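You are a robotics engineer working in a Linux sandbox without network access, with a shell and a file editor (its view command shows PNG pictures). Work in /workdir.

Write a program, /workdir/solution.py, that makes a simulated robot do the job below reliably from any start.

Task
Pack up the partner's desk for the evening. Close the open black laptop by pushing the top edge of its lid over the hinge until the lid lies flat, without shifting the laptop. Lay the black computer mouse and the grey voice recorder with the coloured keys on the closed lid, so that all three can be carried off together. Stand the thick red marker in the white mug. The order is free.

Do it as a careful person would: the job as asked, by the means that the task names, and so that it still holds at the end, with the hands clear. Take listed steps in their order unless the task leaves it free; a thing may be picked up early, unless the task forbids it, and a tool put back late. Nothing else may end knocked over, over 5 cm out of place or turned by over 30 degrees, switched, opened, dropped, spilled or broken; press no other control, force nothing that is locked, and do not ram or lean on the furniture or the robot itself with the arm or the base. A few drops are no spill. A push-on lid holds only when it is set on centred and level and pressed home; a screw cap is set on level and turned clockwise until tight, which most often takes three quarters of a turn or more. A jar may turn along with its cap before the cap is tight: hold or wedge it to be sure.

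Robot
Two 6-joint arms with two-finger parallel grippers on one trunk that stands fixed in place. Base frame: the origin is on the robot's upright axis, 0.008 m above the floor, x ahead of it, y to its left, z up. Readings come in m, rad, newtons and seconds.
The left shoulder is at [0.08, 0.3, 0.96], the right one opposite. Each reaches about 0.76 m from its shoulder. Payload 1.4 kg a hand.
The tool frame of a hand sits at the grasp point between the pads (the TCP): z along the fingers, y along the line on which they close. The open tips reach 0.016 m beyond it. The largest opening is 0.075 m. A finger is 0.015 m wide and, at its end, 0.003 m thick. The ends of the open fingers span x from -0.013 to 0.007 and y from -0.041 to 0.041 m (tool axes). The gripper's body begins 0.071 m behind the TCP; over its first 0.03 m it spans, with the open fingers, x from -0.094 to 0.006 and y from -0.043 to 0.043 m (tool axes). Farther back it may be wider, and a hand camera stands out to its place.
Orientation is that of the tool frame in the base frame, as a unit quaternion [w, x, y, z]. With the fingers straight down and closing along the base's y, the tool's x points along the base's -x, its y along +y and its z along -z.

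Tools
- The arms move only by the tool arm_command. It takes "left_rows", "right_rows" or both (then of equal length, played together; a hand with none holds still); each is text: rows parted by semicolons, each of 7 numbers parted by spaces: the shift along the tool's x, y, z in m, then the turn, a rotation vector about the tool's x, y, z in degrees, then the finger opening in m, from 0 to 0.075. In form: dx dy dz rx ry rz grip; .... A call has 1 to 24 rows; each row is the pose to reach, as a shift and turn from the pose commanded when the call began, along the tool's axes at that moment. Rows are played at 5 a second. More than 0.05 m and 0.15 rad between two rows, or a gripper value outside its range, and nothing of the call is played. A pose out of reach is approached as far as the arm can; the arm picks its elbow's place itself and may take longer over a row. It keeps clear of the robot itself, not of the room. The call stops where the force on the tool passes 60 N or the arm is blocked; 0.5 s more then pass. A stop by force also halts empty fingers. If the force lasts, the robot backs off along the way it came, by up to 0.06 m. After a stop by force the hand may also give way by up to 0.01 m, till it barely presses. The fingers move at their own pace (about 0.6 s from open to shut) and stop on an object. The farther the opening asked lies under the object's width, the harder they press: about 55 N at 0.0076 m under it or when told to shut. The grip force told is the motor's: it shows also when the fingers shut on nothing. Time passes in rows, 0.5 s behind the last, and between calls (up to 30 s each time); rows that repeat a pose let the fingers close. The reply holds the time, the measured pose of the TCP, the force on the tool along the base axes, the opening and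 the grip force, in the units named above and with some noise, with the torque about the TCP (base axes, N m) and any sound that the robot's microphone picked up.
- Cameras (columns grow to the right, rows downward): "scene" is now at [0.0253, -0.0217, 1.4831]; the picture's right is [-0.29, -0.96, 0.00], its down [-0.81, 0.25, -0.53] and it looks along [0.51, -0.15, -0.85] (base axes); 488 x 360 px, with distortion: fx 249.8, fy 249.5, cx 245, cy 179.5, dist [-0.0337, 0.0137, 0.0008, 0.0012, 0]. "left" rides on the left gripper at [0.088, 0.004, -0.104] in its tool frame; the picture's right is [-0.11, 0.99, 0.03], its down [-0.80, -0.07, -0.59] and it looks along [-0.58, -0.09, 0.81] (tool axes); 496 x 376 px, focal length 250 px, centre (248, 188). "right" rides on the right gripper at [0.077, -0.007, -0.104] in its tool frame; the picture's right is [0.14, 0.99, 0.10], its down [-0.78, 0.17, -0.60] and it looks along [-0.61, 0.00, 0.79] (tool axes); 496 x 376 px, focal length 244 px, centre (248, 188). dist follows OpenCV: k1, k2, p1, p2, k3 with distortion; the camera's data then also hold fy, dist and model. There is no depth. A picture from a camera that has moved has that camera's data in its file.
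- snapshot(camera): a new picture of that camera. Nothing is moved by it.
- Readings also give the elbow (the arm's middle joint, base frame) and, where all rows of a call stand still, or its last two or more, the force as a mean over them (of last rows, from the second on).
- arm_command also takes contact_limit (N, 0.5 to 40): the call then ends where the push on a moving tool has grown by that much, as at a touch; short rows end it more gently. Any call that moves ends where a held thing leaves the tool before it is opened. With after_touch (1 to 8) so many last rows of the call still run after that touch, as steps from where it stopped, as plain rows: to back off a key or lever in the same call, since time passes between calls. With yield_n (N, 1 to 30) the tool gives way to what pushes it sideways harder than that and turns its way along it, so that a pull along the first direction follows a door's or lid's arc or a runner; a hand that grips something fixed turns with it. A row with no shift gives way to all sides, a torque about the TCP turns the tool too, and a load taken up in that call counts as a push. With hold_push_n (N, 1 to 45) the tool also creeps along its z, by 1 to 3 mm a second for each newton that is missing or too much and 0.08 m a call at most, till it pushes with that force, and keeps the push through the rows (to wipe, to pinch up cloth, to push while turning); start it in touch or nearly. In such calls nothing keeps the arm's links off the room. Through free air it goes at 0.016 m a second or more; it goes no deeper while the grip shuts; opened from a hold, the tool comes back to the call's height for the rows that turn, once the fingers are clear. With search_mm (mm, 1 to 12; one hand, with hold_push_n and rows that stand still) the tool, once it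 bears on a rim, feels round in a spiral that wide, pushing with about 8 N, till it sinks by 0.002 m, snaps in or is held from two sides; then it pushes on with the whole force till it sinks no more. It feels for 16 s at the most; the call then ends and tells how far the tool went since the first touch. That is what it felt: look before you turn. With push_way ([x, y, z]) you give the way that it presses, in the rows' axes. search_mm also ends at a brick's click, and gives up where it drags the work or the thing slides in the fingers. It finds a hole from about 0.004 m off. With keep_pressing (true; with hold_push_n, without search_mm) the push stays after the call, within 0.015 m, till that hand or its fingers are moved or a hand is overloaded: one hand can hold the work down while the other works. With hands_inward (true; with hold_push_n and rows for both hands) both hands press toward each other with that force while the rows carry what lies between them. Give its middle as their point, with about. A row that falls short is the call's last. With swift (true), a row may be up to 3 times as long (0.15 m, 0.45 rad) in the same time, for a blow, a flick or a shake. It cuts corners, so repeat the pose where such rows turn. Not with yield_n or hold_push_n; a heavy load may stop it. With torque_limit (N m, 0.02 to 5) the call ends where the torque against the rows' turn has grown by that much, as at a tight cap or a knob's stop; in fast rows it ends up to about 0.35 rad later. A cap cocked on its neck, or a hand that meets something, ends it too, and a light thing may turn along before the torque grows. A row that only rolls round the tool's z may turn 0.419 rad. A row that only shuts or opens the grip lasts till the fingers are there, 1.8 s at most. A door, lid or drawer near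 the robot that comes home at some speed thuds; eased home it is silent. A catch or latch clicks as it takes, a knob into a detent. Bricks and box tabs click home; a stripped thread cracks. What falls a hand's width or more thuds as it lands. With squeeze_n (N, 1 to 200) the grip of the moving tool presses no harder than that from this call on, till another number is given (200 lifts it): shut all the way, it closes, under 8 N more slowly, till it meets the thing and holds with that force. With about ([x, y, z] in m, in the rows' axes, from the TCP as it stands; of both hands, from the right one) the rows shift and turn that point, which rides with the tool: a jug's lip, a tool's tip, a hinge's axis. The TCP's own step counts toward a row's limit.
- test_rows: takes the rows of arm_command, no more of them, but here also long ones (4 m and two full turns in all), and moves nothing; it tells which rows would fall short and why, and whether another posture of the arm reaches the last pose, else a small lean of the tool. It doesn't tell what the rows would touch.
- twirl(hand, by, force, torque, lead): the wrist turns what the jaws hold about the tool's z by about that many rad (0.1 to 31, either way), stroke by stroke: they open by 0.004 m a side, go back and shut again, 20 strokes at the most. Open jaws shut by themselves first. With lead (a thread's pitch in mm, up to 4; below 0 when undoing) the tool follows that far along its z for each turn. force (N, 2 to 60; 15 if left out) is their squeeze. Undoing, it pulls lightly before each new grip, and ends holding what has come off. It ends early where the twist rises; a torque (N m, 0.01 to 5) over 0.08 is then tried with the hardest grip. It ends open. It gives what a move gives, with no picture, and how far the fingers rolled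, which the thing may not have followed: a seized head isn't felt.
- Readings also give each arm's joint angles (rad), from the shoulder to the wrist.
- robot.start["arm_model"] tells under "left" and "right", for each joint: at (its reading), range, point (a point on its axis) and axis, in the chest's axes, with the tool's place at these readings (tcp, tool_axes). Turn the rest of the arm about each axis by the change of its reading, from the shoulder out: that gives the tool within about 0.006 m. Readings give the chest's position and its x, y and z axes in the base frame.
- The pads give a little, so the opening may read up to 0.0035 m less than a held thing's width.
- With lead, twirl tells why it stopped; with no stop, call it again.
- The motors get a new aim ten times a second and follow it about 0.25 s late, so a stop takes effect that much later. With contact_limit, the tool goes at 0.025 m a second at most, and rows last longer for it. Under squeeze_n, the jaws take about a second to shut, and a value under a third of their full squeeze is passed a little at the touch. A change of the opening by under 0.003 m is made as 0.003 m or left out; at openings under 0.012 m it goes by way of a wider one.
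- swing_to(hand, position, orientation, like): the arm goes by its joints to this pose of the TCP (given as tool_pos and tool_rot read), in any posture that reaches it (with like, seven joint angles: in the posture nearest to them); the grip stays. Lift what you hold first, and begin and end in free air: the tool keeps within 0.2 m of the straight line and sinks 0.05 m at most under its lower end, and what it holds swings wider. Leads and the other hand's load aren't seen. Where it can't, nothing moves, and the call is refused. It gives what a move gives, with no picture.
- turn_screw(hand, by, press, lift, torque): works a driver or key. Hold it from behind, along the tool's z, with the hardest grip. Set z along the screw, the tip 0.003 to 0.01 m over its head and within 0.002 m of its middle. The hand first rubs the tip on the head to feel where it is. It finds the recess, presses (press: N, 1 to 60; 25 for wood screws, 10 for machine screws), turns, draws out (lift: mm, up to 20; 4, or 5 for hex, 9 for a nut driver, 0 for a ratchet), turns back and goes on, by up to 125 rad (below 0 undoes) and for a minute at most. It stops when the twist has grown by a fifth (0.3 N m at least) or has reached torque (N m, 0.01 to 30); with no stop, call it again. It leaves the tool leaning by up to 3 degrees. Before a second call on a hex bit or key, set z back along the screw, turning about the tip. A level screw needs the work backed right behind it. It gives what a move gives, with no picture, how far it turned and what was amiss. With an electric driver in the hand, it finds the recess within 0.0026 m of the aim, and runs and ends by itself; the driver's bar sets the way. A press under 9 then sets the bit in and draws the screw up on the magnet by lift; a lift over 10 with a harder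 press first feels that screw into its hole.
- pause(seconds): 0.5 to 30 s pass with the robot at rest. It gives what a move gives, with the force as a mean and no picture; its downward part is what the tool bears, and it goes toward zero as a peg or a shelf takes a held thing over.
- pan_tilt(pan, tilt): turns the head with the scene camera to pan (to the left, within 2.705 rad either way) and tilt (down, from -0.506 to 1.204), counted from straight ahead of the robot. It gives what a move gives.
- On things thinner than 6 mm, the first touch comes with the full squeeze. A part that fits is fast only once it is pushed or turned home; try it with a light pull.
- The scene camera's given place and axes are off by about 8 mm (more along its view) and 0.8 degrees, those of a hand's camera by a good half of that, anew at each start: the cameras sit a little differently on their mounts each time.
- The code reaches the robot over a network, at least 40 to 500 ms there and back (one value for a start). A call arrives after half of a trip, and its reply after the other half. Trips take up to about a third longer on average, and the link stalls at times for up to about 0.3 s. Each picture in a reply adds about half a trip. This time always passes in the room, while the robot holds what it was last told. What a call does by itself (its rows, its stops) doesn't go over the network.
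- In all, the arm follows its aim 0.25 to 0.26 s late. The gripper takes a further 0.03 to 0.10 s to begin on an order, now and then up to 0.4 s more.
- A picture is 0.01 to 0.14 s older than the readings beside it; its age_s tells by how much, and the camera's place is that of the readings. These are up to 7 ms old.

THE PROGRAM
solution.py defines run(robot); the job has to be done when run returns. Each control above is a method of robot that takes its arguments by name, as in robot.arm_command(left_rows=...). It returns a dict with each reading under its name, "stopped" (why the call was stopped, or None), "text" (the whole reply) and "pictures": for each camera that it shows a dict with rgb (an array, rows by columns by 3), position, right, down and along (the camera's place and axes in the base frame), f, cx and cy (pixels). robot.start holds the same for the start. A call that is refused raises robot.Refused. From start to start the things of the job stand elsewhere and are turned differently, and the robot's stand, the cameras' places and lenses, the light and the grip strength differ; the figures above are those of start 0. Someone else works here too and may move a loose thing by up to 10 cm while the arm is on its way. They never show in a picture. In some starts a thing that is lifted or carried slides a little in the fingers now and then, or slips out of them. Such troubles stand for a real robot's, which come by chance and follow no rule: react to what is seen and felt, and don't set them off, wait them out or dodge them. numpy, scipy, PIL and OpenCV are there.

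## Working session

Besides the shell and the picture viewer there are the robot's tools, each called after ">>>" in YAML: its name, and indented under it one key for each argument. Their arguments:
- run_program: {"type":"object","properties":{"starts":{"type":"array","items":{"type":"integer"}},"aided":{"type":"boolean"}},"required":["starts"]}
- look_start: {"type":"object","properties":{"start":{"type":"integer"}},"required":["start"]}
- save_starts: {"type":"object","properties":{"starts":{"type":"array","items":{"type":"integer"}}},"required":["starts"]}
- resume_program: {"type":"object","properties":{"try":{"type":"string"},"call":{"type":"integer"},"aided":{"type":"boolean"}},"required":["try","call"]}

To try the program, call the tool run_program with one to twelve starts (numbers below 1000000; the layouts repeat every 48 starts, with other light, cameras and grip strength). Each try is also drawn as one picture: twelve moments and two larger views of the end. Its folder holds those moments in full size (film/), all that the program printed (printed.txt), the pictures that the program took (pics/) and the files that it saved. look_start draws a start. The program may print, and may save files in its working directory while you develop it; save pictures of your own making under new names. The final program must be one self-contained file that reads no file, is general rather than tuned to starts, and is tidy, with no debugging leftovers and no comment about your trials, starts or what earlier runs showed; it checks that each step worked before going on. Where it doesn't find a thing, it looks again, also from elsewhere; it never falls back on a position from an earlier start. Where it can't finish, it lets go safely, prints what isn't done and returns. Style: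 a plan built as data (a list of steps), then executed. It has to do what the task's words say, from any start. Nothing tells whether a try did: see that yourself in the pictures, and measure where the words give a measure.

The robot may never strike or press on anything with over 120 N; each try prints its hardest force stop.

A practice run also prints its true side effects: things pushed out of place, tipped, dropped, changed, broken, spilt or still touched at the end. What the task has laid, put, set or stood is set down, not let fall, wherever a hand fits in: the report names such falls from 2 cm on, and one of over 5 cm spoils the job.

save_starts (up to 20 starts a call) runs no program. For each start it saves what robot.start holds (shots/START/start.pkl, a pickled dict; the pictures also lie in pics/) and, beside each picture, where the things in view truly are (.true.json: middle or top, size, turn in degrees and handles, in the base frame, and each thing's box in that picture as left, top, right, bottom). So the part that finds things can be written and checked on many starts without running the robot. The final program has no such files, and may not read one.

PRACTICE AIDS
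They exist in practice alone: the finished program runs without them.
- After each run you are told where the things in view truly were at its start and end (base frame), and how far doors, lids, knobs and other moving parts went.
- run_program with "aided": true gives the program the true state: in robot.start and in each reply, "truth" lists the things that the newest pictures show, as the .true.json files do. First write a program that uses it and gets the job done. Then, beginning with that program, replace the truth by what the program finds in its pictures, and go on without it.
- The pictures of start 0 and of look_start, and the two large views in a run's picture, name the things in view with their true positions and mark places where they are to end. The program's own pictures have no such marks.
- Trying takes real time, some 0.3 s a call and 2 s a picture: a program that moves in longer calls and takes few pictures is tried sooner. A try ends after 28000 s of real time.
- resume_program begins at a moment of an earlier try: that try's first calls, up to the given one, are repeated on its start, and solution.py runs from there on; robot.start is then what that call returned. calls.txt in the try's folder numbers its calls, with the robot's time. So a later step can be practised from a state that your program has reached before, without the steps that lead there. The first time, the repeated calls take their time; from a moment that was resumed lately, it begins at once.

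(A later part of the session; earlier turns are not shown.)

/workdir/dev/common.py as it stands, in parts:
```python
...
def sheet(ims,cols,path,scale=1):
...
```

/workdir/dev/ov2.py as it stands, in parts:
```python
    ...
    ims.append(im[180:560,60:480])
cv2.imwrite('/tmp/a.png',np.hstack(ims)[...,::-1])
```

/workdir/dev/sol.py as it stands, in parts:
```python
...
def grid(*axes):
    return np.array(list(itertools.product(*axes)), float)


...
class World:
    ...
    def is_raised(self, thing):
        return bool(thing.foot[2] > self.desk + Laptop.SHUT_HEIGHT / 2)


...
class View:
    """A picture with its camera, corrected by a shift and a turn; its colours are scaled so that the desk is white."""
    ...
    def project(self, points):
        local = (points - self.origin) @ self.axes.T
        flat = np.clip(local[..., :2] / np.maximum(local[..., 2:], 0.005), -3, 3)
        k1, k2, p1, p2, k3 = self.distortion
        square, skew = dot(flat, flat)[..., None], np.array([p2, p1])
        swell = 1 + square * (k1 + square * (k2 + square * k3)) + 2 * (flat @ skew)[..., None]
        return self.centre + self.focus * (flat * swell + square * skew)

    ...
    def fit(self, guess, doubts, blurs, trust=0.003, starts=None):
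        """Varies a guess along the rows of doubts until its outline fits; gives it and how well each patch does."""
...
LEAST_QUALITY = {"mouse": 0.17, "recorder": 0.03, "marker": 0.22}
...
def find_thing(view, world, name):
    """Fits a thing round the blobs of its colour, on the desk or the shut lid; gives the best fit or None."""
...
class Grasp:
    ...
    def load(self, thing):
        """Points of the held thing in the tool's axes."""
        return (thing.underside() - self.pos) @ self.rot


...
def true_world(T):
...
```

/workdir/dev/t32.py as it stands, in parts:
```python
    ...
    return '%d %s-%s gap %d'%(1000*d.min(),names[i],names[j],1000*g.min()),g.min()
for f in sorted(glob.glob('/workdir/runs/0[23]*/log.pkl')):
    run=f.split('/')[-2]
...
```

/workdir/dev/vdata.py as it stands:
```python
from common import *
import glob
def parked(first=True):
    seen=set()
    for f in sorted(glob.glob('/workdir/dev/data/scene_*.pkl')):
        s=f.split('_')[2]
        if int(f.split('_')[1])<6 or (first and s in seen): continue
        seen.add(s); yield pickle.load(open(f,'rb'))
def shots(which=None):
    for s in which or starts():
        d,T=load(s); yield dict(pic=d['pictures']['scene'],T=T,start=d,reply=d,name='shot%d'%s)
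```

```bash
cd /workdir/dev; cat parts/40_vision.py
```

```text
# ---------------------------------------------------------------- seeing


def ramp(value, low, high):
    return np.clip((value - low) / (high - low), 0, 1)


class View:
    """A picture with its camera, corrected by a shift and a turn; its colours are scaled so that the desk is white."""

    def __init__(self, picture, correction, desk, zoom):
        self.axes = turn(correction[3:]) @ [picture[name] for name in ("right", "down", "along")]
        self.origin = picture["position"] - correction[:3] @ self.axes
        self.focus = zoom * np.array([picture["f"], picture.get("fy", picture["f"])])
        self.centre = zoom * np.array([picture["cx"], picture["cy"]]) - 0.5
        self.distortion = picture.get("dist", np.zeros(5))
        rgb = cv2.resize(picture["rgb"].astype(np.float32), None, fx=zoom, fy=zoom)
        self.extent = np.array(rgb.shape[1::-1])
        desk_points = grid(np.arange(0.36, 0.9, 0.012), np.arange(-0.6, 0.6, 0.012), [desk])
        colours = self.sample(rgb, desk_points[self.shows(desk_points)])
        if len(colours) < 20:
            raise Setback("the desk is not in view")
        ranked = colours[np.argsort(colours.sum(axis=1))]
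        rgb /= np.maximum(np.median(ranked[len(ranked) // 2:], axis=0), 1)
        red, green, blue = np.moveaxis(rgb, -1, 0)
        self.light, self.tint = rgb.mean(axis=-1), np.ptp(rgb, axis=-1)
        self.colours = {"dark": ramp(rgb.max(axis=-1), 0.82, 0.32) * ramp(self.tint, 0.26, 0.13),
                        "red": ramp((red - np.maximum(green, blue)) / (red + 0.2), 0.08, 0.4),
                        "blue": ramp(np.minimum(blue - red, 4 * (green - red)) / (blue + 0.2), 0.06, 0.35)}
        self.taken = np.zeros(self.light.shape, bool)
        self.contrasts = {}
        self.close = False

    def project(self, points):
        local = (points - self.origin) @ self.axes.T
        flat = np.clip(local[..., :2] / np.maximum(local[..., 2:], 0.005), -3, 3)
        k1, k2, p1, p2, k3 = self.distortion
        square, skew = dot(flat, flat)[..., None], np.array([p2, p1])
        swell = 1 + square * (k1 + square * (k2 + square * k3)) + 2 * (flat @ skew)[..., None]
        return self.centre + self.focus * (flat * swell + square * skew)

    def shows(self, points):
        pixels = self.project(points)
        return ((pixels >= 0) & (pixels <= self.extent - 1)).all(axis=-1)

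    def sample(self, image, points):
        pixels = np.clip(np.rint(self.project(points)).astype(int), 0, self.extent - 1)
        return image[pixels[..., 1], pixels[..., 0]]

    def scale(self, point):
        """Pixels for each metre at the point."""
        return self.focus[0] / max(dot(point - self.origin, self.axes[2]), 0.05)

    def mask(self, parts, border=0):
        """The window of the picture that convex parts appear in, and their mask within it."""
        hulls = [cv2.convexHull(np.int32(16 * self.project(points)))[:, 0] for points in parts]
        corners = np.vstack(hulls) // 16
        low = np.clip(corners.min(axis=0) - border, 0, self.extent - 1)
        high = np.clip(corners.max(axis=0) + border + 2, low + 1, self.extent)
        mask = np.zeros((high - low)[::-1], np.float32)
        for hull in hulls:
            cv2.fillConvexPoly(mask, hull - 16 * low.astype(np.int32), 1.0, shift=4)
        return np.s_[low[1]:high[1], low[0]:high[0]], mask

    def contrast(self, colour, blur):
        if (colour, blur) not in self.contrasts:
            self.contrasts[colour, blur] = self.colours[colour] - cv2.GaussianBlur(self.colours[colour], (0, 0), blur)
        return self.contrasts[colour, blur]

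    def evidence(self, thing, blur):
        """For each patch of the thing, how much its colour stands out along its outline."""
        masks = {colour: self.mask(parts) for colour, parts in thing.patches(self.close).items()}
        return np.array([np.vdot(self.contrast(colour, blur)[window], mask) for colour, (window, mask) in masks.items()])

    def ideal(self, thing, blur):
        """The evidence that a perfect picture would give."""
        masks = [self.mask(parts, 3 * blur)[1] for parts in thing.patches(self.close).values()]
        ideals = np.array([np.vdot(mask - cv2.GaussianBlur(mask, (0, 0), blur), mask) for mask in masks])
        return np.maximum(ideals, 0.2 * ideals.max() + 1)

    def fit(self, guess, doubts, blurs, trust=0.003, starts=None):
        """Varies a guess along the rows of doubts until its outline fits; gives it and how well each patch does."""
        doubts = doubts[doubts.any(axis=1)]
        change = np.zeros(len(doubts))
        for blur in blurs:
            ideal = self.ideal(guess.varied(change @ doubts), blur)

            def misfit(trial):
                return trust * dot(trial, trial) - np.mean(self.evidence(guess.varied(trial @ doubts), blur) / ideal)

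            if starts is not None and blur == blurs[0]:
                change = min(starts[:, :len(doubts)], key=misfit)
            simplex = change + np.eye(len(doubts) + 1, len(doubts), -1) * blur / blurs[0]
            change = minimize(misfit, change, method="Nelder-Mead",
                              options={"initial_simplex": simplex, "xatol": 0.02, "fatol": np.inf, "maxfev": 250}).x
        thing = guess.varied(change @ doubts)
        return thing, self.evidence(thing, blur) / ideal

    def blank(self, solids):
        """Takes solids that are accounted for out of the search for other things."""
        window, mask = self.mask([solid.corners(0.005) for solid in solids])
        self.colours["dark"][window] *= 1 - mask
        self.taken[window] |= mask > 0
        self.contrasts = {}

    def emboss(self, lid):
        """Lets whatever breaks the evenness of the shut lid count as dark, so that black shows on black."""
        window, mask = self.mask([lid.corners(-0.016 * (1 - UP))])
        if mask.any():
            edges = ndimage.gaussian_gradient_magnitude(np.log(self.light[window] + 0.15), 2.0)
            relief = ramp(edges / max(np.median(edges[mask > 0]), 0.002), 2.0, 4.0) * mask
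            self.colours["dark"][window] += ndimage.minimum_filter(ndimage.maximum_filter(relief, 9), 15)
            self.contrasts = {}

    def best_fit(self, guesses, doubts, blurs):
        """Fits the likeliest of the guesses; gives it and how well its worst patch does."""
        guess = max(guesses, key=lambda guess: self.evidence(guess, blurs[0]).min())
        thing, qualities = self.fit(guess, np.diag(doubts), blurs)
        return thing, qualities.min()


CELL = 0.004
LEAST_QUALITY = {"mouse": 0.17, "recorder": 0.03, "marker": 0.22}


def desk_map(height):
    """A grid of points at a height, over all that lies ahead of the robot and near enough to be worked on."""
    return np.stack(np.broadcast_arrays(np.arange(0.24, 0.92, CELL)[:, None], np.arange(-0.7, 0.7, CELL), height), axis=-1)


def peaks(scores, points, least, count):
    tops = (scores == ndimage.maximum_filter(scores, 9)) & (scores > least)
    return points[tops][np.argsort(-scores[tops])[:count]]


def fit_laptop(view, guesses, doubts, blurs, expected):
    """The best fit that the guesses lead to; as unlike lid angles can give a like outline, the expected one is favoured."""
    def likeness(fit):
        match = view.evidence(fit[0], 12)[0] / np.sqrt(view.ideal(fit[0], 12)[0])
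        return match * (1 - 0.15 * abs(fit[0].angle - expected))

    return max((view.best_fit([guess], doubts, blurs) for guess in guesses), key=likeness, default=(None, 0.0))


def find_laptop(view, desk, known):
    """Fits the laptop's outline where it was last seen, or else wherever the picture is dark; None if it fits nowhere."""
    expected = known.angle if known else np.pi / 2
    guesses = [Laptop(np.r_[known.foot[:2], desk], known.yaw, angle)
               for angle in np.radians([0, 6, *range(15, 121, 15)]) if known]
    old, old_quality = fit_laptop(view, guesses, [0.01, 0.01, 0.0, 0.04, 0.1], [12, 4], expected)
    DEBUG('   cand laptop known', old_quality, old and old.angle / DEG)
    if old_quality > 0.45:
        return old
    points = desk_map(desk)
    dark = ndimage.gaussian_filter(view.sample(view.colours["dark"], points), 0.1 / CELL, mode="constant")
    guesses = [Laptop(foot, yaw, angle) for foot in points[::10, ::10][dark[::10, ::10] > 0.25]
               for yaw, angle in grid(np.arange(18) * np.pi / 9, np.radians([60, 100] + [0, 30] * bool(known)))]
    guesses.sort(key=lambda guess: -view.evidence(guess, 24)[0])
    laptop, quality = fit_laptop(view, guesses[:6], [0.03, 0.03, 0.0, 0.2, 0.3], [24, 10, 4], expected)
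    DEBUG('   cand laptop', quality)
    if quality > max(0.37 if known else 0.25, old_quality + 0.08):
        return replace(laptop, yaw=known.yaw + wrap(laptop.yaw - known.yaw, np.pi)) if known and laptop.looks_shut else laptop
    return old if old_quality > 0.2 else None


def remoteness(world, name, points):
    """A penalty for places far from where the thing was last known to be."""
    if name not in world.things:
        return 0.0
    return 0.1 * ramp(np.linalg.norm((points - world.things[name].foot)[..., :2], axis=-1), 0.05, 0.35)


def find_thing(view, world, name):
    """Fits a thing round the blobs of its colour, on the desk or the shut lid; gives the best fit or None."""
    size = np.array(SIZES[name])
    colour, patch = list(PATCHES[name].items())[-1]
    middle = (patch.min(axis=0) + patch.max(axis=0)) / 2 * size
    points = desk_map(world.desk + middle[2])
    on_laptop = world.laptop.margin(points) > 0
    points[on_laptop] += Laptop.SHUT_HEIGHT * UP
    blobs, spread = view.sample(view.colours[colour], points), np.ptp(patch * size, axis=0).max() / 4 / CELL
    blobs = ndimage.gaussian_filter(blobs, spread) - ndimage.gaussian_filter(blobs, 2 * spread)
    blur = max(round(0.6 * spread * CELL * view.scale(points.mean(axis=(0, 1)))), 5)
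    best, best_quality = None, LEAST_QUALITY[name]
    for spot in peaks(blobs * view.shows(points) * (world.laptop.looks_shut | ~on_laptop), points, 0.02, 8):
        guesses = [Thing(name, spot - frame(yaw) @ middle, yaw, size) for yaw in np.arange(30) * np.pi / 15]
        thing, quality = view.best_fit(guesses, [0.012, 0.012, 0.0, 0.2, 0.1 * (name == "mouse")], [blur, 4, 3])
        ring = carry(CIRCLE * (thing.size / 2 + 0.025), thing.foot + thing.size * UP / 2, frame(thing.yaw))
        quality -= np.mean(view.sample(view.colours[colour], ring) ** 3) + max(abs(thing.size[0] / size[0] - 1) - 0.1, 0)
        quality *= view.shows(thing.patches(False)[colour][0]).all() * (1 - 5 * remoteness(world, name, thing.foot))
        DEBUG('   cand', name, round(quality, 2), np.round(thing.foot[:2], 2)) if quality > 0.5 * LEAST_QUALITY[name] else None
        if quality > best_quality:
            best, best_quality = thing, quality
    return best


def find_mug(view, world, name="mug"):
    """Finds the mug by its light rim round a smooth, shaded opening, and its handle as a line beside it."""
    size = np.array(SIZES[name])
    points = desk_map(world.desk + size[2])
    light = np.log(cv2.GaussianBlur(view.light, (0, 0), 1.0) + 0.05)

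    def rim_score(middles):
        rim, wall, well = (middles[..., None, :] + CIRCLE * (size[0] / 2 - inset) for inset in (0.002, 0.009, 0.02))
        steps = np.tanh((view.sample(light, rim) - view.sample(light, wall)) / 0.09)
        shades = view.sample(light, well)
        plain = (shades > -1.0) & (np.abs(shades - np.roll(shades, 1, axis=-1)) < 0.09) & (view.sample(view.tint, well) < 0.15)
        plain |= view.sample(view.colours["red"], well) > 0.1
        return steps.mean(axis=-1) * ramp(plain.mean(axis=-1), 0.2, 0.75) - 3 * remoteness(world, name, middles)

    spots = peaks(rim_score(points) * ~view.sample(view.taken, points), points, 0.15, 6)
    spots = spots[:, None] + grid(*[np.linspace(-CELL, CELL, 9)] * 2, [0.0])
    scores = rim_score(spots)
    DEBUG('   cand mug', np.round(np.sort(scores.max(axis=1, initial=0))[::-1][:2], 2))
    if scores.max(initial=0.0) < 0.62:
        return None
    foot = spots.reshape(-1, 3)[scores.argmax()] - size * UP
    yaws, bend = np.radians(np.arange(0, 360, 10)), np.linspace(-1.2, 1.2, 13)
    handle = np.column_stack([0.04 + 0.031 * np.cos(bend), 0 * bend, 0.05 + 0.031 * np.sin(bend)])
    edges = np.minimum(ndimage.gaussian_gradient_magnitude(light, 1.0), 0.03)
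    clean = ndimage.maximum_filter(np.maximum(view.tint / 0.2, view.colours["dark"] / 0.8), 9) < 1
    marks = view.sample(cv2.GaussianBlur(edges, (0, 0), 2.0) * clean, carry(handle, foot, frame(yaws)))
    return Thing(name, foot, yaws[np.sqrt(marks).sum(axis=1).argmax()], size)


def find_marker(view, world, name):
    """The marker where it lies, or else, if there is red within the mug's rim, upright in the mug."""
    mug = world.things.get("mug")
    if mug:
        opening = mug.foot + mug.size * UP + np.vstack([CIRCLE * radius for radius in np.linspace(0.005, 0.034, 8)])
        DEBUG('   red in mug', view.sample(view.colours["red"], opening).mean())
        if view.sample(view.colours["red"], opening).mean() > 0.02:
            return upright_marker(mug)
    return find_thing(view, world, name)


def find_bare(view, world):
    """Spots well inside the parts of the desk that hold nothing but the small things of the job."""
    points = desk_map(world.desk)
    plain = ((view.light > 0.6) & (ndimage.gaussian_gradient_magnitude(view.light, 2.5) < 0.009)
             & (cv2.GaussianBlur(view.tint, (0, 0), 2.5) < 0.12))
    labels = ndimage.label(ndimage.binary_erosion(view.sample(plain, points) & view.shows(points), iterations=2))[0]
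    beside_any, beside_small = (clearance(points[..., None, :], 0.0, world.solids(*without)[1:]) < 0.04
                                for without in ((), ("laptop", "mug")))
    bare = np.isin(labels, labels[beside_any & (labels > 0)]) | beside_small
    room = CELL * ndimage.distance_transform_edt(ndimage.binary_closing(bare, iterations=4))
    return points[::6, ::6][room[::6, ::6] > 0.035]


def find_tip(view, colour, root, tip, doubt):
    """Where, on its own level, the tip of a rod of that colour is seen; None if it is not near where it should be."""
    points = tip + doubt * grid(*[np.linspace(-1.2, 1.2, 101)] * 2, [0.0]).reshape(101, 101, 3)
    labels, count = ndimage.label(view.sample(view.colours[colour], points) > 0.42)
    if not count:
        return None
    points = points[labels == np.bincount(labels[labels > 0]).argmax()]
    to_root, to_tip = root - view.origin, tip - view.origin
    reach = points @ unit(to_tip - to_root * to_tip[2] / to_root[2])
    seen = points[reach > reach.max() - 0.009].mean(axis=0)
    return seen if np.linalg.norm(seen - tip) < doubt and len(points) > 100 else None


FINDERS = {"recorder": find_thing, "mug": find_mug, "marker": find_marker, "mouse": find_thing}


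class Eyes:
    """Finds the things with the head's camera and looks closer with those of the hands."""

    GLANCES = [(0.0, 0.95), (0.3, 0.8), (-0.3, 0.8)]

    def __init__(self, robot, world):
        self.robot, self.world, self.glance = robot, world, None
        self.sightings = {camera: [] for camera in robot.start["pictures"]}
        self.corrections = {camera: np.zeros(6) for camera in self.sightings}
        self.head = None

    def look(self, camera, glance=GLANCES[0]):
        if camera == "scene" and glance != self.glance:
            self.robot.pan_tilt(pan=glance[0], tilt=glance[1])
            self.glance = glance
        picture = self.robot.snapshot(camera=camera)["pictures"][camera]
        return View(picture, self.corrections[camera], self.world.desk, 2 if camera == "scene" else 1)

    def survey(self):
        """Brings the world up to date; what is missed is looked for again with the head turned."""
        world = self.world
        world.unseen = {"laptop", *SIZES}
        for glance in self.GLANCES:
            view = self.look("scene", glance)
            laptop = find_laptop(view, world.desk, world.laptop)
            if not laptop:
                continue
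            if "laptop" in world.unseen:
                world.laptop, self.head, first_view = laptop, view.origin, view
                world.unseen.remove("laptop")
            view.blank(laptop.solids())
            if laptop.looks_shut:
                view.emboss(laptop.solids()[1])
            for name, find in FINDERS.items():
                thing = find(view, world, name)
                if thing and name in world.unseen:
                    world.things[name] = thing
                    world.unseen.remove(name)
                if name in world.things:
                    view.blank((thing or world.things[name]).solids()[:1])
            if not world.unseen:
                break
        if "laptop" in world.unseen:
            raise Setback("the laptop is not to be seen")
        world.bare = find_bare(first_view, world)
        DEBUG('survey', REPORT(world))

    def calibrate(self, camera, arm):
        """Corrects a camera's place on its mount so that it sees the arm's shut fingertips where they are read."""
        view, tip = self.look(camera), arm.pos + arm.rot @ TIP
        seen = find_tip(view, "dark", arm.pos - 0.004 * arm.rot[:, 0], tip, 0.042 if camera == "scene" else 0.014)
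        DEBUG('tip', camera, arm.side, None if seen is None else np.round((seen - tip) * 1000, 1))
        if seen is None:
            return
        old = self.corrections[camera]
        self.sightings[camera].append([(view.axes @ (tip - view.origin) - old[:3]) @ turn(old[3:]),
                                       unit(view.axes @ (seen - view.origin))])
        places, rays = np.swapaxes(self.sightings[camera], 0, 1)
        doubts = np.array([0.006, 0.006, 0.01, 0.01, 0.01, 0.01])

        def misfit(change):
            shift, swing = np.split(change * doubts, 2)
            return np.r_[(unit(places @ turn(swing).T + shift) - rays).ravel() / 0.004, change]

        self.corrections[camera] = doubts * least_squares(misfit, np.zeros(6)).x

    def inspect(self, arm, thing):
        """The thing where the arm has to go for it: as the hand's camera sees it, allowing for the arm's own errors."""
        view, steps = self.look(arm.side), np.linspace(-3, 3, 9)
        view.close = not self.world.is_raised(thing)
        doubts = np.diag([0.0, 0.0, 0.0, 0.09, 0.04 * (thing.name == "mouse")])
        doubts[:3, :3] = np.linalg.cholesky(0.01 * np.linalg.inv(arm.stiffness) + np.diag(1 - UP) * 0.004 ** 2).T
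        seen, qualities = view.fit(thing, doubts, [12, 7, 4], 0.008, grid(steps, steps, steps, [0.0], [0.0]))
        DEBUG('inspect', thing.name, np.round(qualities, 2), np.round((seen.foot - thing.foot) * 1000, 1), round((seen.yaw - thing.yaw) / DEG, 1), REPORT(World(things={thing.name: seen}, unseen=set())))
        DEBUG(NOTE(view, thing, seen))
        if qualities.sum() < 0.14 * np.sqrt(len(qualities)) or np.linalg.norm(seen.foot - thing.foot) > 0.04:
            raise Setback(f"the {thing.name} is no longer where it was seen")
        return seen

    def search(self, arm, name):
        """Looks for a thing from a raised hand, whose view is lined up by the things that the head sees, too."""
        world, view = self.world, self.look(arm.side)
        fingers = [Solid(arm.pos + arm.rot @ [-0.003, 0.0, z], arm.rot, np.array([0.01, thickness + 0.004, 0.01]))
                   for z, _, thickness in FINGER]
        view.blank(world.laptop.solids() + fingers)
        found = {other: find(view, world, other) for other, find in FINDERS.items()}
        shifts = [world.things[other].foot - thing.foot for other, thing in found.items()
                  if thing and other not in world.unseen]
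        shifts = [shift * (1 - UP) for shift in shifts if np.linalg.norm(shift) < 0.06] or [np.zeros(3)]
        DEBUG('search', name, found[name] and REPORT(World(things={name: found[name]}, unseen=set())), np.round(np.array(shifts) * 1000).tolist())
        if found[name]:
            world.things[name] = replace(found[name], foot=found[name].foot + np.median(shifts, axis=0))
            world.unseen.remove(name)
```

```bash
cd /workdir; for d in runs/03[78]_* runs/040_*; do echo -n "$d: "; grep -c unseen $d/debug.txt | tr '\n' ' '; grep survey $d/debug.txt | tail -1 | cut -c11-150; done; ls runs/040_start63/pics | tail -4; cat dev/vt8.py | head -40
```

```text
runs/037_start10: 0  L(-4,-4,2|-1 a0.0/-0.0) rec(-4,-2,2|-3) mug(1,2,2|-8) mar(-5,-7,-3|41) mou(-30,4,9|-25)
runs/037_start11: 0  L(1,3,1|1 a0.0/-0.0) rec(-7,7,1|-3) mug(-1,0,1|1) mar(2,11,-6|-8) mou(-11,10,8|20)
runs/037_start13: 0  L(-5,-5,0|-0 a0.0/-0.0) rec(0,-3,0|-0) mug(-4,-1,0|-2) mar(-10,-9,-5|-86) mou(-13,1,0|-9)
runs/037_start14: 0  L(-4,3,1|0 a0.0/-0.0) rec(-1,11,0|9) mug(-1,2,1|106) mar(7,-1,-6|-23) mou(-5,12,7|6)
runs/037_start17: 7  L(0,0,-1|-1 a0.2/-0.0) rec(-1,4,-1|-5) mug(1,-3,-1|-68) mar(-3,-10,-8|-86) mou(1,-5,11|3)
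runs/037_start18: 0  L(-6,0,-1|-0 a0.0/-0.0) rec(-1,1,-1|10) mug(2,-2,-1|8) mar(-8,-18,-8|39) mou(-14,31,6|68)
runs/037_start20: 0  L(-11,9,1|-0 a0.0/-0.0) rec(-22,17,0|4) mug(-6,8,1|-2) mar(-5,-5,-6|-50) mou(-20,9,0|-15)
runs/037_start21: 10  L(0,0,-1|-0 a0.0/-0.0) rec(-4,6,-1|-0) mug(-4,-3,-1|-1) mar(446,-84,749|60) mou(-18,1,-1|8) unseen {'recorder', 'marker'}
runs/037_start22: 0  L(4,-4,-1|0 a0.0/-0.0) rec(2,-2,-1|-7) mug(2,-3,-1|-1) mar(-7,0,-6|-39) mou(-19,-1,-1|15)
runs/037_start9: 0  L(4,-2,0|-0 a0.0/-0.0) rec(4,-3,0|-9) mug(-2,-6,0|20) mar(-8,2,-5|-88) mou(-7,-2,0|13)
runs/038_start17: 3  L(-4,-1,-1|-0 a0.0/-0.0) rec(-1,0,-1|1) mug(-3,-1,-1|1) mar(2,-1,-8|41) mou(-5,2,-1|-6) unseen {'recorder'}
runs/038_start21: 1  L(0,-1,-2|-0 a0.1/-0.0) rec(0,3,-2|9) mug(0,-2,-2|-1) mar(1,-1,-9|-55) mou(-17,2,-2|9)
runs/038_start22: 4  L(5,-4,-1|0 a0.0/-0.0) rec(-2,9,-1|-3) mug(2,-3,-1|1) mar(14,3,-8|40) mou(-4,3,-1|-9) unseen {'recorder'}
runs/038_start23: 0  L(6,0,1|1 a0.0/-0.0) rec(4,0,0|-2) mug(2,2,1|-119) mar(7,-7,-4|-80) mou(-22,1,7|-2)
runs/038_start24: 0  L(6,2,-2|0 a0.0/-0.0) rec(5,4,-2|-1) mug(1,-1,-2|-9) mar(-8,1,-7|15) mou(-12,7,-2|10)
runs/038_start25: 0  L(7,-2,2|0 a0.0/-0.0) rec(6,0,1|2) mug(6,1,2|2) mar(0,17,-5|49) mou(8,1,1|3)
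runs/038_start27: 0  L(-2,-2,1|0 a0.0/-0.0) rec(0,-1,1|0) mug(1,4,1|-18) mar(-12,-2,-6|59) mou(8,-5,1|-5)
runs/038_start30: 0  L(0,-4,1|-1 a0.0/-0.0) rec(0,1,0|6) mug(3,0,1|-69) mar(10,-2,-6|-20) mou(-23,4,0|23)
runs/038_start31: 0  L(1,-4,-3|1 a0.0/-0.0) rec(-3,-1,-4|-2) mug(-11,-4,-3|12) mar(-13,-13,-10|-33) mou(-18,4,-4|8)
runs/038_start32: 0  L(0,4,0|0 a0.0/-0.0) rec(-3,6,-1|-9) mug(1,2,0|-6) mar(-5,-6,-5|84) mou(-20,9,-1|11)
runs/040_start48: 2  L(7,4,0|0 a0.0/-0.0) rec(9,14,0|5) mug(-4,1,0|-1) mar(20,-5,-7|-2) mou(-11,14,1|-23)
runs/040_start51: 0  L(-2,-2,1|0 a0.0/-0.0) rec(-2,0,0|-0) mug(1,1,1|-73) mar(-5,-10,-5|88) mou(-19,3,0|13)
runs/040_start52: 5  L(5,-5,-1|-0 a0.1/-0.0) rec(-16,11,-2|-0) mug(2,-1,-1|2) mar(15,9,-8|46) mou(-9,-1,-2|1) unseen {'recorder'}
runs/040_start53: 0  L(3,-2,0|1 a0.0/-0.0) rec(2,2,0|-2) mug(-3,3,0|64) mar(7,-13,-6|11) mou(-8,3,0|9)
runs/040_start56: 4  L(-4,4,-1|-1 a0.1/-0.0) rec(1,1,-2|-0) mug(-4,0,-1|-89) mar(11,4,-8|-56) mou(-24,5,-2|-7) unseen {'recorder'}
runs/040_start63: 9  L(7,-3,3|1 a0.0/1.2) rec(-13,-1,1|1) mug(0,-2,3|32) mar(15,8,-4|-80) mou(-7,-3,1|-7) unseen {'recorder'}
runs/040_start64: 0  L(2,2,0|-0 a0.0/-0.0) rec(3,2,0|-5) mug(0,-2,0|-10) mar(-3,7,-5|-19) mou(-8,2,0|5)
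runs/040_start74: 0  L(3,-1,0|-0 a0.0/-0.0) rec(3,-6,-1|22) mug(2,1,0|90) mar(7,-6,-7|58) mou(-9,-1,7|4)
runs/040_start80: 0  L(3,0,-1|0 a0.0/-0.0) rec(2,-3,-2|10) mug(4,3,-1|4) mar(5,-12,-7|-82) mou(-26,21,5|42)
runs/040_start81: 0  L(0,-1,0|-0 a0.0/-0.0) rec(3,-1,0|6) mug(0,4,0|47) mar(-9,1,-5|-69) mou(-8,1,7|-16)
625_scene.json
625_scene.png
627_scene.json
627_scene.png
from vdata import *
import sol,sys
from sol import *
out=[]
sol.DEBUG=lambda *a: out.append(' '.join(str(np.round(x,2)) if not isinstance(x,(str,type(None))) else str(x).strip() for x in a))
class Rb:
    def pan_tilt(s,**k): pass
    def snapshot(s,camera): return {'pictures':{camera:s.d['pic']}}
Eyes.GLANCES=Eyes.GLANCES[:1]
def one(s):
    d=next(shots([s])); sol.TRUTH.clear(); sol.TRUTH.update(d['T']); r=Rb(); r.start=d['start']; r.d=d; out.clear()
    eyes=Eyes(r,World())
    try: eyes.survey()
    except Setback as e: out.append(str(e))
    T0=load(s%48)[1]; T=d['T']
    mv=max(np.linalg.norm(np.subtract(T[k]['centre'],T0[k]['centre'])) for k in ('mug','computer mouse','partner laptop') if k in T and k in T0)
    return '%d moved %d %s %s'%(s,mv*1000,[o for o in out if o.startswith('cand laptop 0')][0][12:],out[-1][7:])
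if __name__=='__main__':
    from multiprocessing import Pool
    print('\n'.join(Pool(2).map(one,range(int(sys.argv[1]),int(sys.argv[2])))))
```

```bash
cd /workdir/dev; cat vdata.py; cat common.py | head -60; cat tail.py
```

```text
from common import *
import glob
def parked(first=True):
    seen=set()
    for f in sorted(glob.glob('/workdir/dev/data/scene_*.pkl')):
        s=f.split('_')[2]
        if int(f.split('_')[1])<6 or (first and s in seen): continue
        seen.add(s); yield pickle.load(open(f,'rb'))
def shots(which=None):
    for s in which or starts():
        d,T=load(s); yield dict(pic=d['pictures']['scene'],T=T,start=d,reply=d,name='shot%d'%s)
import pickle, json, numpy as np, cv2, os
def load(s):
    d=pickle.load(open(f'/workdir/shots/{s}/start.pkl','rb'))
    T={}
    for c in ['left','right','scene']:
        for t in json.load(open(f'/workdir/shots/{s}/pics/000_{c}.true.json'))['things']:
            T[t['name']]=t
    return d,T
def starts():
    return sorted(int(x) for x in os.listdir('/workdir/shots'))
def sheet(ims,cols,path,scale=1):
    h=max(i.shape[0] for i in ims); w=max(i.shape[1] for i in ims)
    rows=(len(ims)+cols-1)//cols
    S=np.zeros((rows*h,cols*w,3),np.uint8)
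    for k,i in enumerate(ims):
        if i.ndim==2: i=np.dstack([i]*3)
        S[k//cols*h:k//cols*h+i.shape[0],k%cols*w:k%cols*w+i.shape[1]]=i
    if scale!=1: S=cv2.resize(S,None,fx=scale,fy=scale,interpolation=cv2.INTER_CUBIC)
    cv2.imwrite(path,S[:,:,::-1])
from scipy.spatial.transform import Rotation
from scipy.optimize import least_squares
import itertools
np.set_printoptions(precision=4,suppress=True,linewidth=160)
def rotm(q): return Rotation.from_quat(q,scalar_first=True).as_matrix()
def proj(c,P,dp=np.zeros(3),w=np.zeros(3)):
    A=np.array([c['right'],c['down'],c['along']])@Rotation.from_rotvec(w).as_matrix().T
    q=(np.asarray(P)-c['position']-dp)@A.T; x=q[...,0]/q[...,2];y=q[...,1]/q[...,2]
    if 'dist' in c:
        k1,k2,p1,p2,k3=c['dist'];r=x*x+y*y;g=1+k1*r+k2*r*r
        x,y=x*g+2*p1*x*y+p2*(r+2*x*x),y*g+p1*(r+2*y*y)+2*p2*x*y
    return np.stack([c['cx']+c['f']*x,c['cy']+c.get('fy',c['f'])*y],-1)
def corners(t):
    return np.array(list(itertools.product([-.5,.5],repeat=3)))*t['size']@Rotation.from_euler('z',t['yaw'],degrees=True).as_matrix().T+t['centre']
def truecam(c,things):
    H,W=c['rgb'].shape[:2]
    def res(x):
        out=[]
        for t in things:
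            if 'box' not in t: continue
            b=np.array(t['box'],float); ok=(b>[0,0,0,0])&(b<[W-1,H-1,W-1,H-1])
            if t['name'] in('mug','marker','computer mouse','voice recorder','mobile phone'):
                u=proj(c,corners(t),x[:3],x[3:]); out+=list((np.r_[u.min(0),u.max(0)]-b)[ok])
            elif t['name'].endswith('key') and ok.all():
                out+=list(proj(c,t['centre'],x[:3],x[3:])-(b[:2]+b[2:])/2)
        return np.r_[out,x[:3]/0.03]
    r=least_squares(res,np.zeros(6),loss='soft_l1'); return r.x,np.sqrt(np.mean(r.fun**2)),len(r.fun)-3


def DEBUG(*a):
    if a[0] is None: return
    print('  #', *[np.round(x, 4) if isinstance(x, (float, np.ndarray)) else x for x in a])


TRUTH = {}


def NOTE(view, thing, seen):
    import os
    if os.path.exists('vdata.py'): return
    im = np.ascontiguousarray(LAST['rgb']).copy()
    for t, col in ((thing, (0, 120, 255)), (seen, (0, 255, 0))):
        for parts in t.patches(view.close).values():
            for p in parts: cv2.polylines(im, [cv2.convexHull(np.int32(view.project(p) * 16))], True, col, 1, cv2.LINE_AA, 4)
    cv2.imwrite('fit_%03d_%s.jpg' % (LAST['call'], thing.name), im[..., ::-1])


LAST = {}


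def REPORT(world):
    if 'partner laptop' not in TRUTH or 'partner laptop lid' not in TRUTH:
        return ' '.join('%s(%d,%d,%d|%d)' % (n[:3], *np.round(t.foot * 1000), t.yaw / DEG) for n, t in {**({'laptop': world.laptop} if world.laptop else {}), **world.things}.items()) + (' a%.1f' % (world.laptop.angle / DEG) if world.laptop else '') + ' unseen %s' % world.unseen * bool(world.unseen)
    w, out = true_world(TRUTH), []
    if world.laptop:
        out.append('L(%d,%d,%d|%.0f a%.1f/%.1f)' % (*np.round((world.laptop.foot - w.laptop.foot) * 1000), wrap(world.laptop.yaw - w.laptop.yaw) / DEG, world.laptop.angle / DEG, w.laptop.angle / DEG))
    for n, t in world.things.items():
        if n in w.things:
            out.append('%s(%d,%d,%d|%.0f)' % (n[:3], *np.round((t.foot - w.things[n].foot) * 1000), wrap(t.yaw - w.things[n].yaw, np.pi * (1 + (n == 'mug'))) / DEG))
    return ' '.join(out) + ' unseen %s' % world.unseen * bool(world.unseen)


_run = run


def run(robot):
    import pickle, traceback
    for c in ('left', 'right', 'scene'):
        if c not in robot.start['pictures']: robot.start['pictures'][c] = robot.snapshot(camera=c)['pictures'][c]
    log = [('start', {}, robot.start)]
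    TRUTH.clear()
    TRUTH.update({t['name']: t for t in robot.start.get('truth', [])})

    class Logged:
        Refused, start = robot.Refused, robot.start

        def __getattr__(self, name):
            def call(**kw):
                reply = getattr(robot, name)(**kw)
                log.append((name, kw, reply))
                TRUTH.update({t['name']: t for t in reply.get('truth', [])})
                extra = [l for l in reply['text'].splitlines() if not l.startswith(('left_', 'right_', 'left joints', 'right joints', 'chest', 'head', 'time', 'taken', 'truth', 'stops so'))]
                if name == 'snapshot': LAST.update(rgb=reply['pictures'][kw['camera']]['rgb'], call=len(log) - 1); DEBUG('   snap', len(log) - 1, kw['camera'])
                elif extra and name != 'test_rows': DEBUG('call', len(log) - 1, extra)
                return reply
            return call
    import io, contextlib, sys
    buf = io.StringIO()
    try:
        with contextlib.redirect_stdout(buf):
            try:
                _run(Logged())
            except Exception:
                print(traceback.format_exc()[-900:])
    finally:
        open('debug.txt', 'w').write(buf.getvalue())
        print(''.join(l for l in buf.getvalue().splitlines(True) if not l.startswith('  #')), end='')
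        pickle.dump(log, open('log.pkl', 'wb'))


def true_world(T):
    desk = T['mug']['foot_top_z'][0] if 'mug' in T else T['partner laptop']['foot_top_z'][0]
    w = World(desk)
    t = T['partner laptop']
    w.laptop = Laptop(np.array([*t['centre'][:2], desk]), (t['yaw'] - 90) * DEG, T['partner laptop lid']['now'] * DEG)
    for n, k in [('mouse', 'computer mouse'), ('recorder', 'voice recorder'), ('marker', 'marker'), ('mug', 'mug')]:
        if k not in T: continue
        t = T[k]; foot = np.array([*t['centre'][:2], t['foot_top_z'][0]]); yaw = t['yaw'] * DEG; size = np.array(SIZES[n])
        if n in ('mouse', 'recorder'): yaw += np.pi / 2; size = np.array(t['size'])[[1, 0, 2]]
        if n == 'mug': foot = foot - 0.019 * heading(yaw)
        w.things[n] = Thing(n, foot, yaw, size)
    return w
```

```bash
cd /workdir/dev; cat > vt9.py <<'EOF'
# last scene picture (first glance) of each aided run: recorder on lid
from common import *
import sol,sys,glob
from sol import *
out=[]
sol.DEBUG=lambda *a: out.append(' '.join(str(np.round(x,2)) if not isinstance(x,(str,type(None))) else str(x).strip() for x in a))
def grab(d):
    f='/workdir/dev/data/end_%s.pkl'%os.path.basename(d)
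    if os.path.exists(f): return pickle.load(open(f,'rb'))
    log=pickle.load(open(d+'/log.pkl','rb')); T={}; best=None; pan=0
    for n,k,r in log:
        T.update({t['name']:t for t in r.get('truth',[])})
        if n=='pan_tilt': pan=k['pan']
        if n=='snapshot' and k['camera']=='scene' and pan==0: best=dict(pic=r['pictures']['scene'],T=dict(T),name=os.path.basename(d))
    pickle.dump(best,open(f,'wb')); return best
if __name__=='__main__':
    ims=[]
    for d in sorted(glob.glob('/workdir/runs/03[3-9]_*')+glob.glob('/workdir/runs/04*_*')):
        if not os.path.exists(d+'/log.pkl'): continue
        b=grab(d); w=true_world(b['T']); t=w.things['recorder']
        if not w.is_raised(t): continue
        v=View(b['pic'],np.zeros(6),w.desk,2); out.clear()
        sol.LEAST_QUALITY['recorder']=-1
        f=find_thing(v,w,'recorder')
        g=[replace(t,yaw=t.yaw+e) for e in (0,np.pi)]
        fits=[v.fit(x,np.diag([.012,.012,0,.2,0]),[5,4,3],starts=grid(*[np.linspace(-2,2,9)]*2,[0.])) for x in g]
        th,q=max(fits,key=lambda x:x[1].sum())
        print(b['name'],np.round(q,3),out[:1], f and np.round((f.foot-t.foot)*1000))
        if q.min()<0.05:
            c=v.project(t.foot).astype(int); sl=np.s_[c[1]-60:c[1]+60,c[0]-60:c[0]+60]
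            rgb=cv2.resize(b['pic']['rgb'],None,fx=2,fy=2)
            ims+= [rgb[sl],np.uint8(255*np.dstack([v.colours['red'],0*v.light,v.colours['blue']]))[sl]]
    sheet(ims[:24],6,'/tmp/a.png',1.7)
EOF
python3 vt9.py
```

```text
033_start33 [0.473 0.217] ['cand recorder 0.22 [ 0.65 -0.34]'] [  4. -22.   0.]
034_start33 [0.476 0.208] ['cand recorder 0.2 [ 0.65 -0.34]'] [  4. -22.   0.]
035_start33 [0.479 0.244] ['cand recorder 0.24 [ 0.65 -0.34]'] [  4. -21.   0.]
036_start33 [0.479 0.209] ['cand recorder 0.2 [ 0.65 -0.34]'] [  4. -23.   0.]
037_start10 [0.355 0.271] ['cand recorder 0.27 [ 0.4  -0.18]'] [ 1. -4.  0.]
037_start11 [0.148 0.116] ['cand recorder 0.12 [ 0.56 -0.12]'] [1. 3. 0.]
037_start13 [0.32  0.152] ['cand recorder 0.15 [ 0.41 -0.24]'] [-8. 11.  0.]
037_start14 [0.087 0.133] ['cand recorder 0.09 [ 0.64 -0.17]'] [25. -5. -1.]
037_start17 [0.228 0.259] ['cand recorder 0.23 [0.39 0.1 ]'] [ 2. -6.  0.]
037_start18 [0.294 0.153] ['cand recorder 0.16 [ 0.63 -0.29]'] [18.  0.  0.]
037_start20 [0.416 0.318] ['cand recorder 0.34 [ 0.7 -0.2]'] [-6.  4. -1.]
037_start21 [0. 0.] [] None
037_start22 [0.163 0.096] ['cand recorder 0.1 [ 0.46 -0.1 ]'] [-9.  9.  0.]
037_start9 [0.053 0.035] ['cand recorder 0.04 [ 0.5  -0.06]'] [ 7. -9.  0.]
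038_start17 [0.    0.001] [] None
038_start21 [0.027 0.015] [] None
038_start22 [-0.001  0.01 ] [] None
038_start23 [0.237 0.195] ['cand recorder 0.2 [ 0.4  -0.06]'] [14.  5. -1.]
038_start24 [0.211 0.257] ['cand recorder 0.21 [ 0.4 -0.1]'] [12.  3.  0.]
038_start25 [0.512 0.347] ['cand recorder 0.37 [ 0.41 -0.03]'] [ -4. -12.  -1.]
038_start27 [0.015 0.088] ['cand recorder 0.02 [ 0.59 -0.16]'] [11. -3.  0.]
038_start30 [0.121 0.036] ['cand recorder 0.04 [ 0.54 -0.12]'] [24.  4. -1.]
038_start31 [0.426 0.226] ['cand recorder 0.22 [0.64 0.  ]'] [ 3. -2. -1.]
038_start32 [0.301 0.067] ['cand recorder 0.07 [ 0.44 -0.18]'] [ 1. -5. -1.]
040_start48 [0.001 0.048] ['cand recorder 0.01 [ 0.53 -0.2 ]'] [-40. -28.   0.]
040_start51 [0.307 0.113] ['cand recorder 0.11 [ 0.45 -0.22]'] [-15. -10.  -1.]
040_start52 [0. 0.] [] None
040_start53 [0.176 0.055] ['cand recorder 0.06 [ 0.48 -0.17]'] [ -6. -17.   0.]
040_start56 [0. 0.] [] None
040_start63 [0.    0.012] [] None
040_start64 [0.057 0.065] ['cand recorder 0.06 [ 0.53 -0.13]'] [  3. -11.   0.]
040_start74 [0.07  0.033] ['cand recorder 0.03 [ 0.53 -0.05]'] [12. 15. -1.]
040_start80 [0.349 0.113] ['cand recorder 0.11 [ 0.45 -0.17]'] [ 8.  3. -1.]
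040_start81 [0.302 0.168] ['cand recorder 0.17 [ 0.65 -0.3 ]'] [-16.   5.   0.]
```

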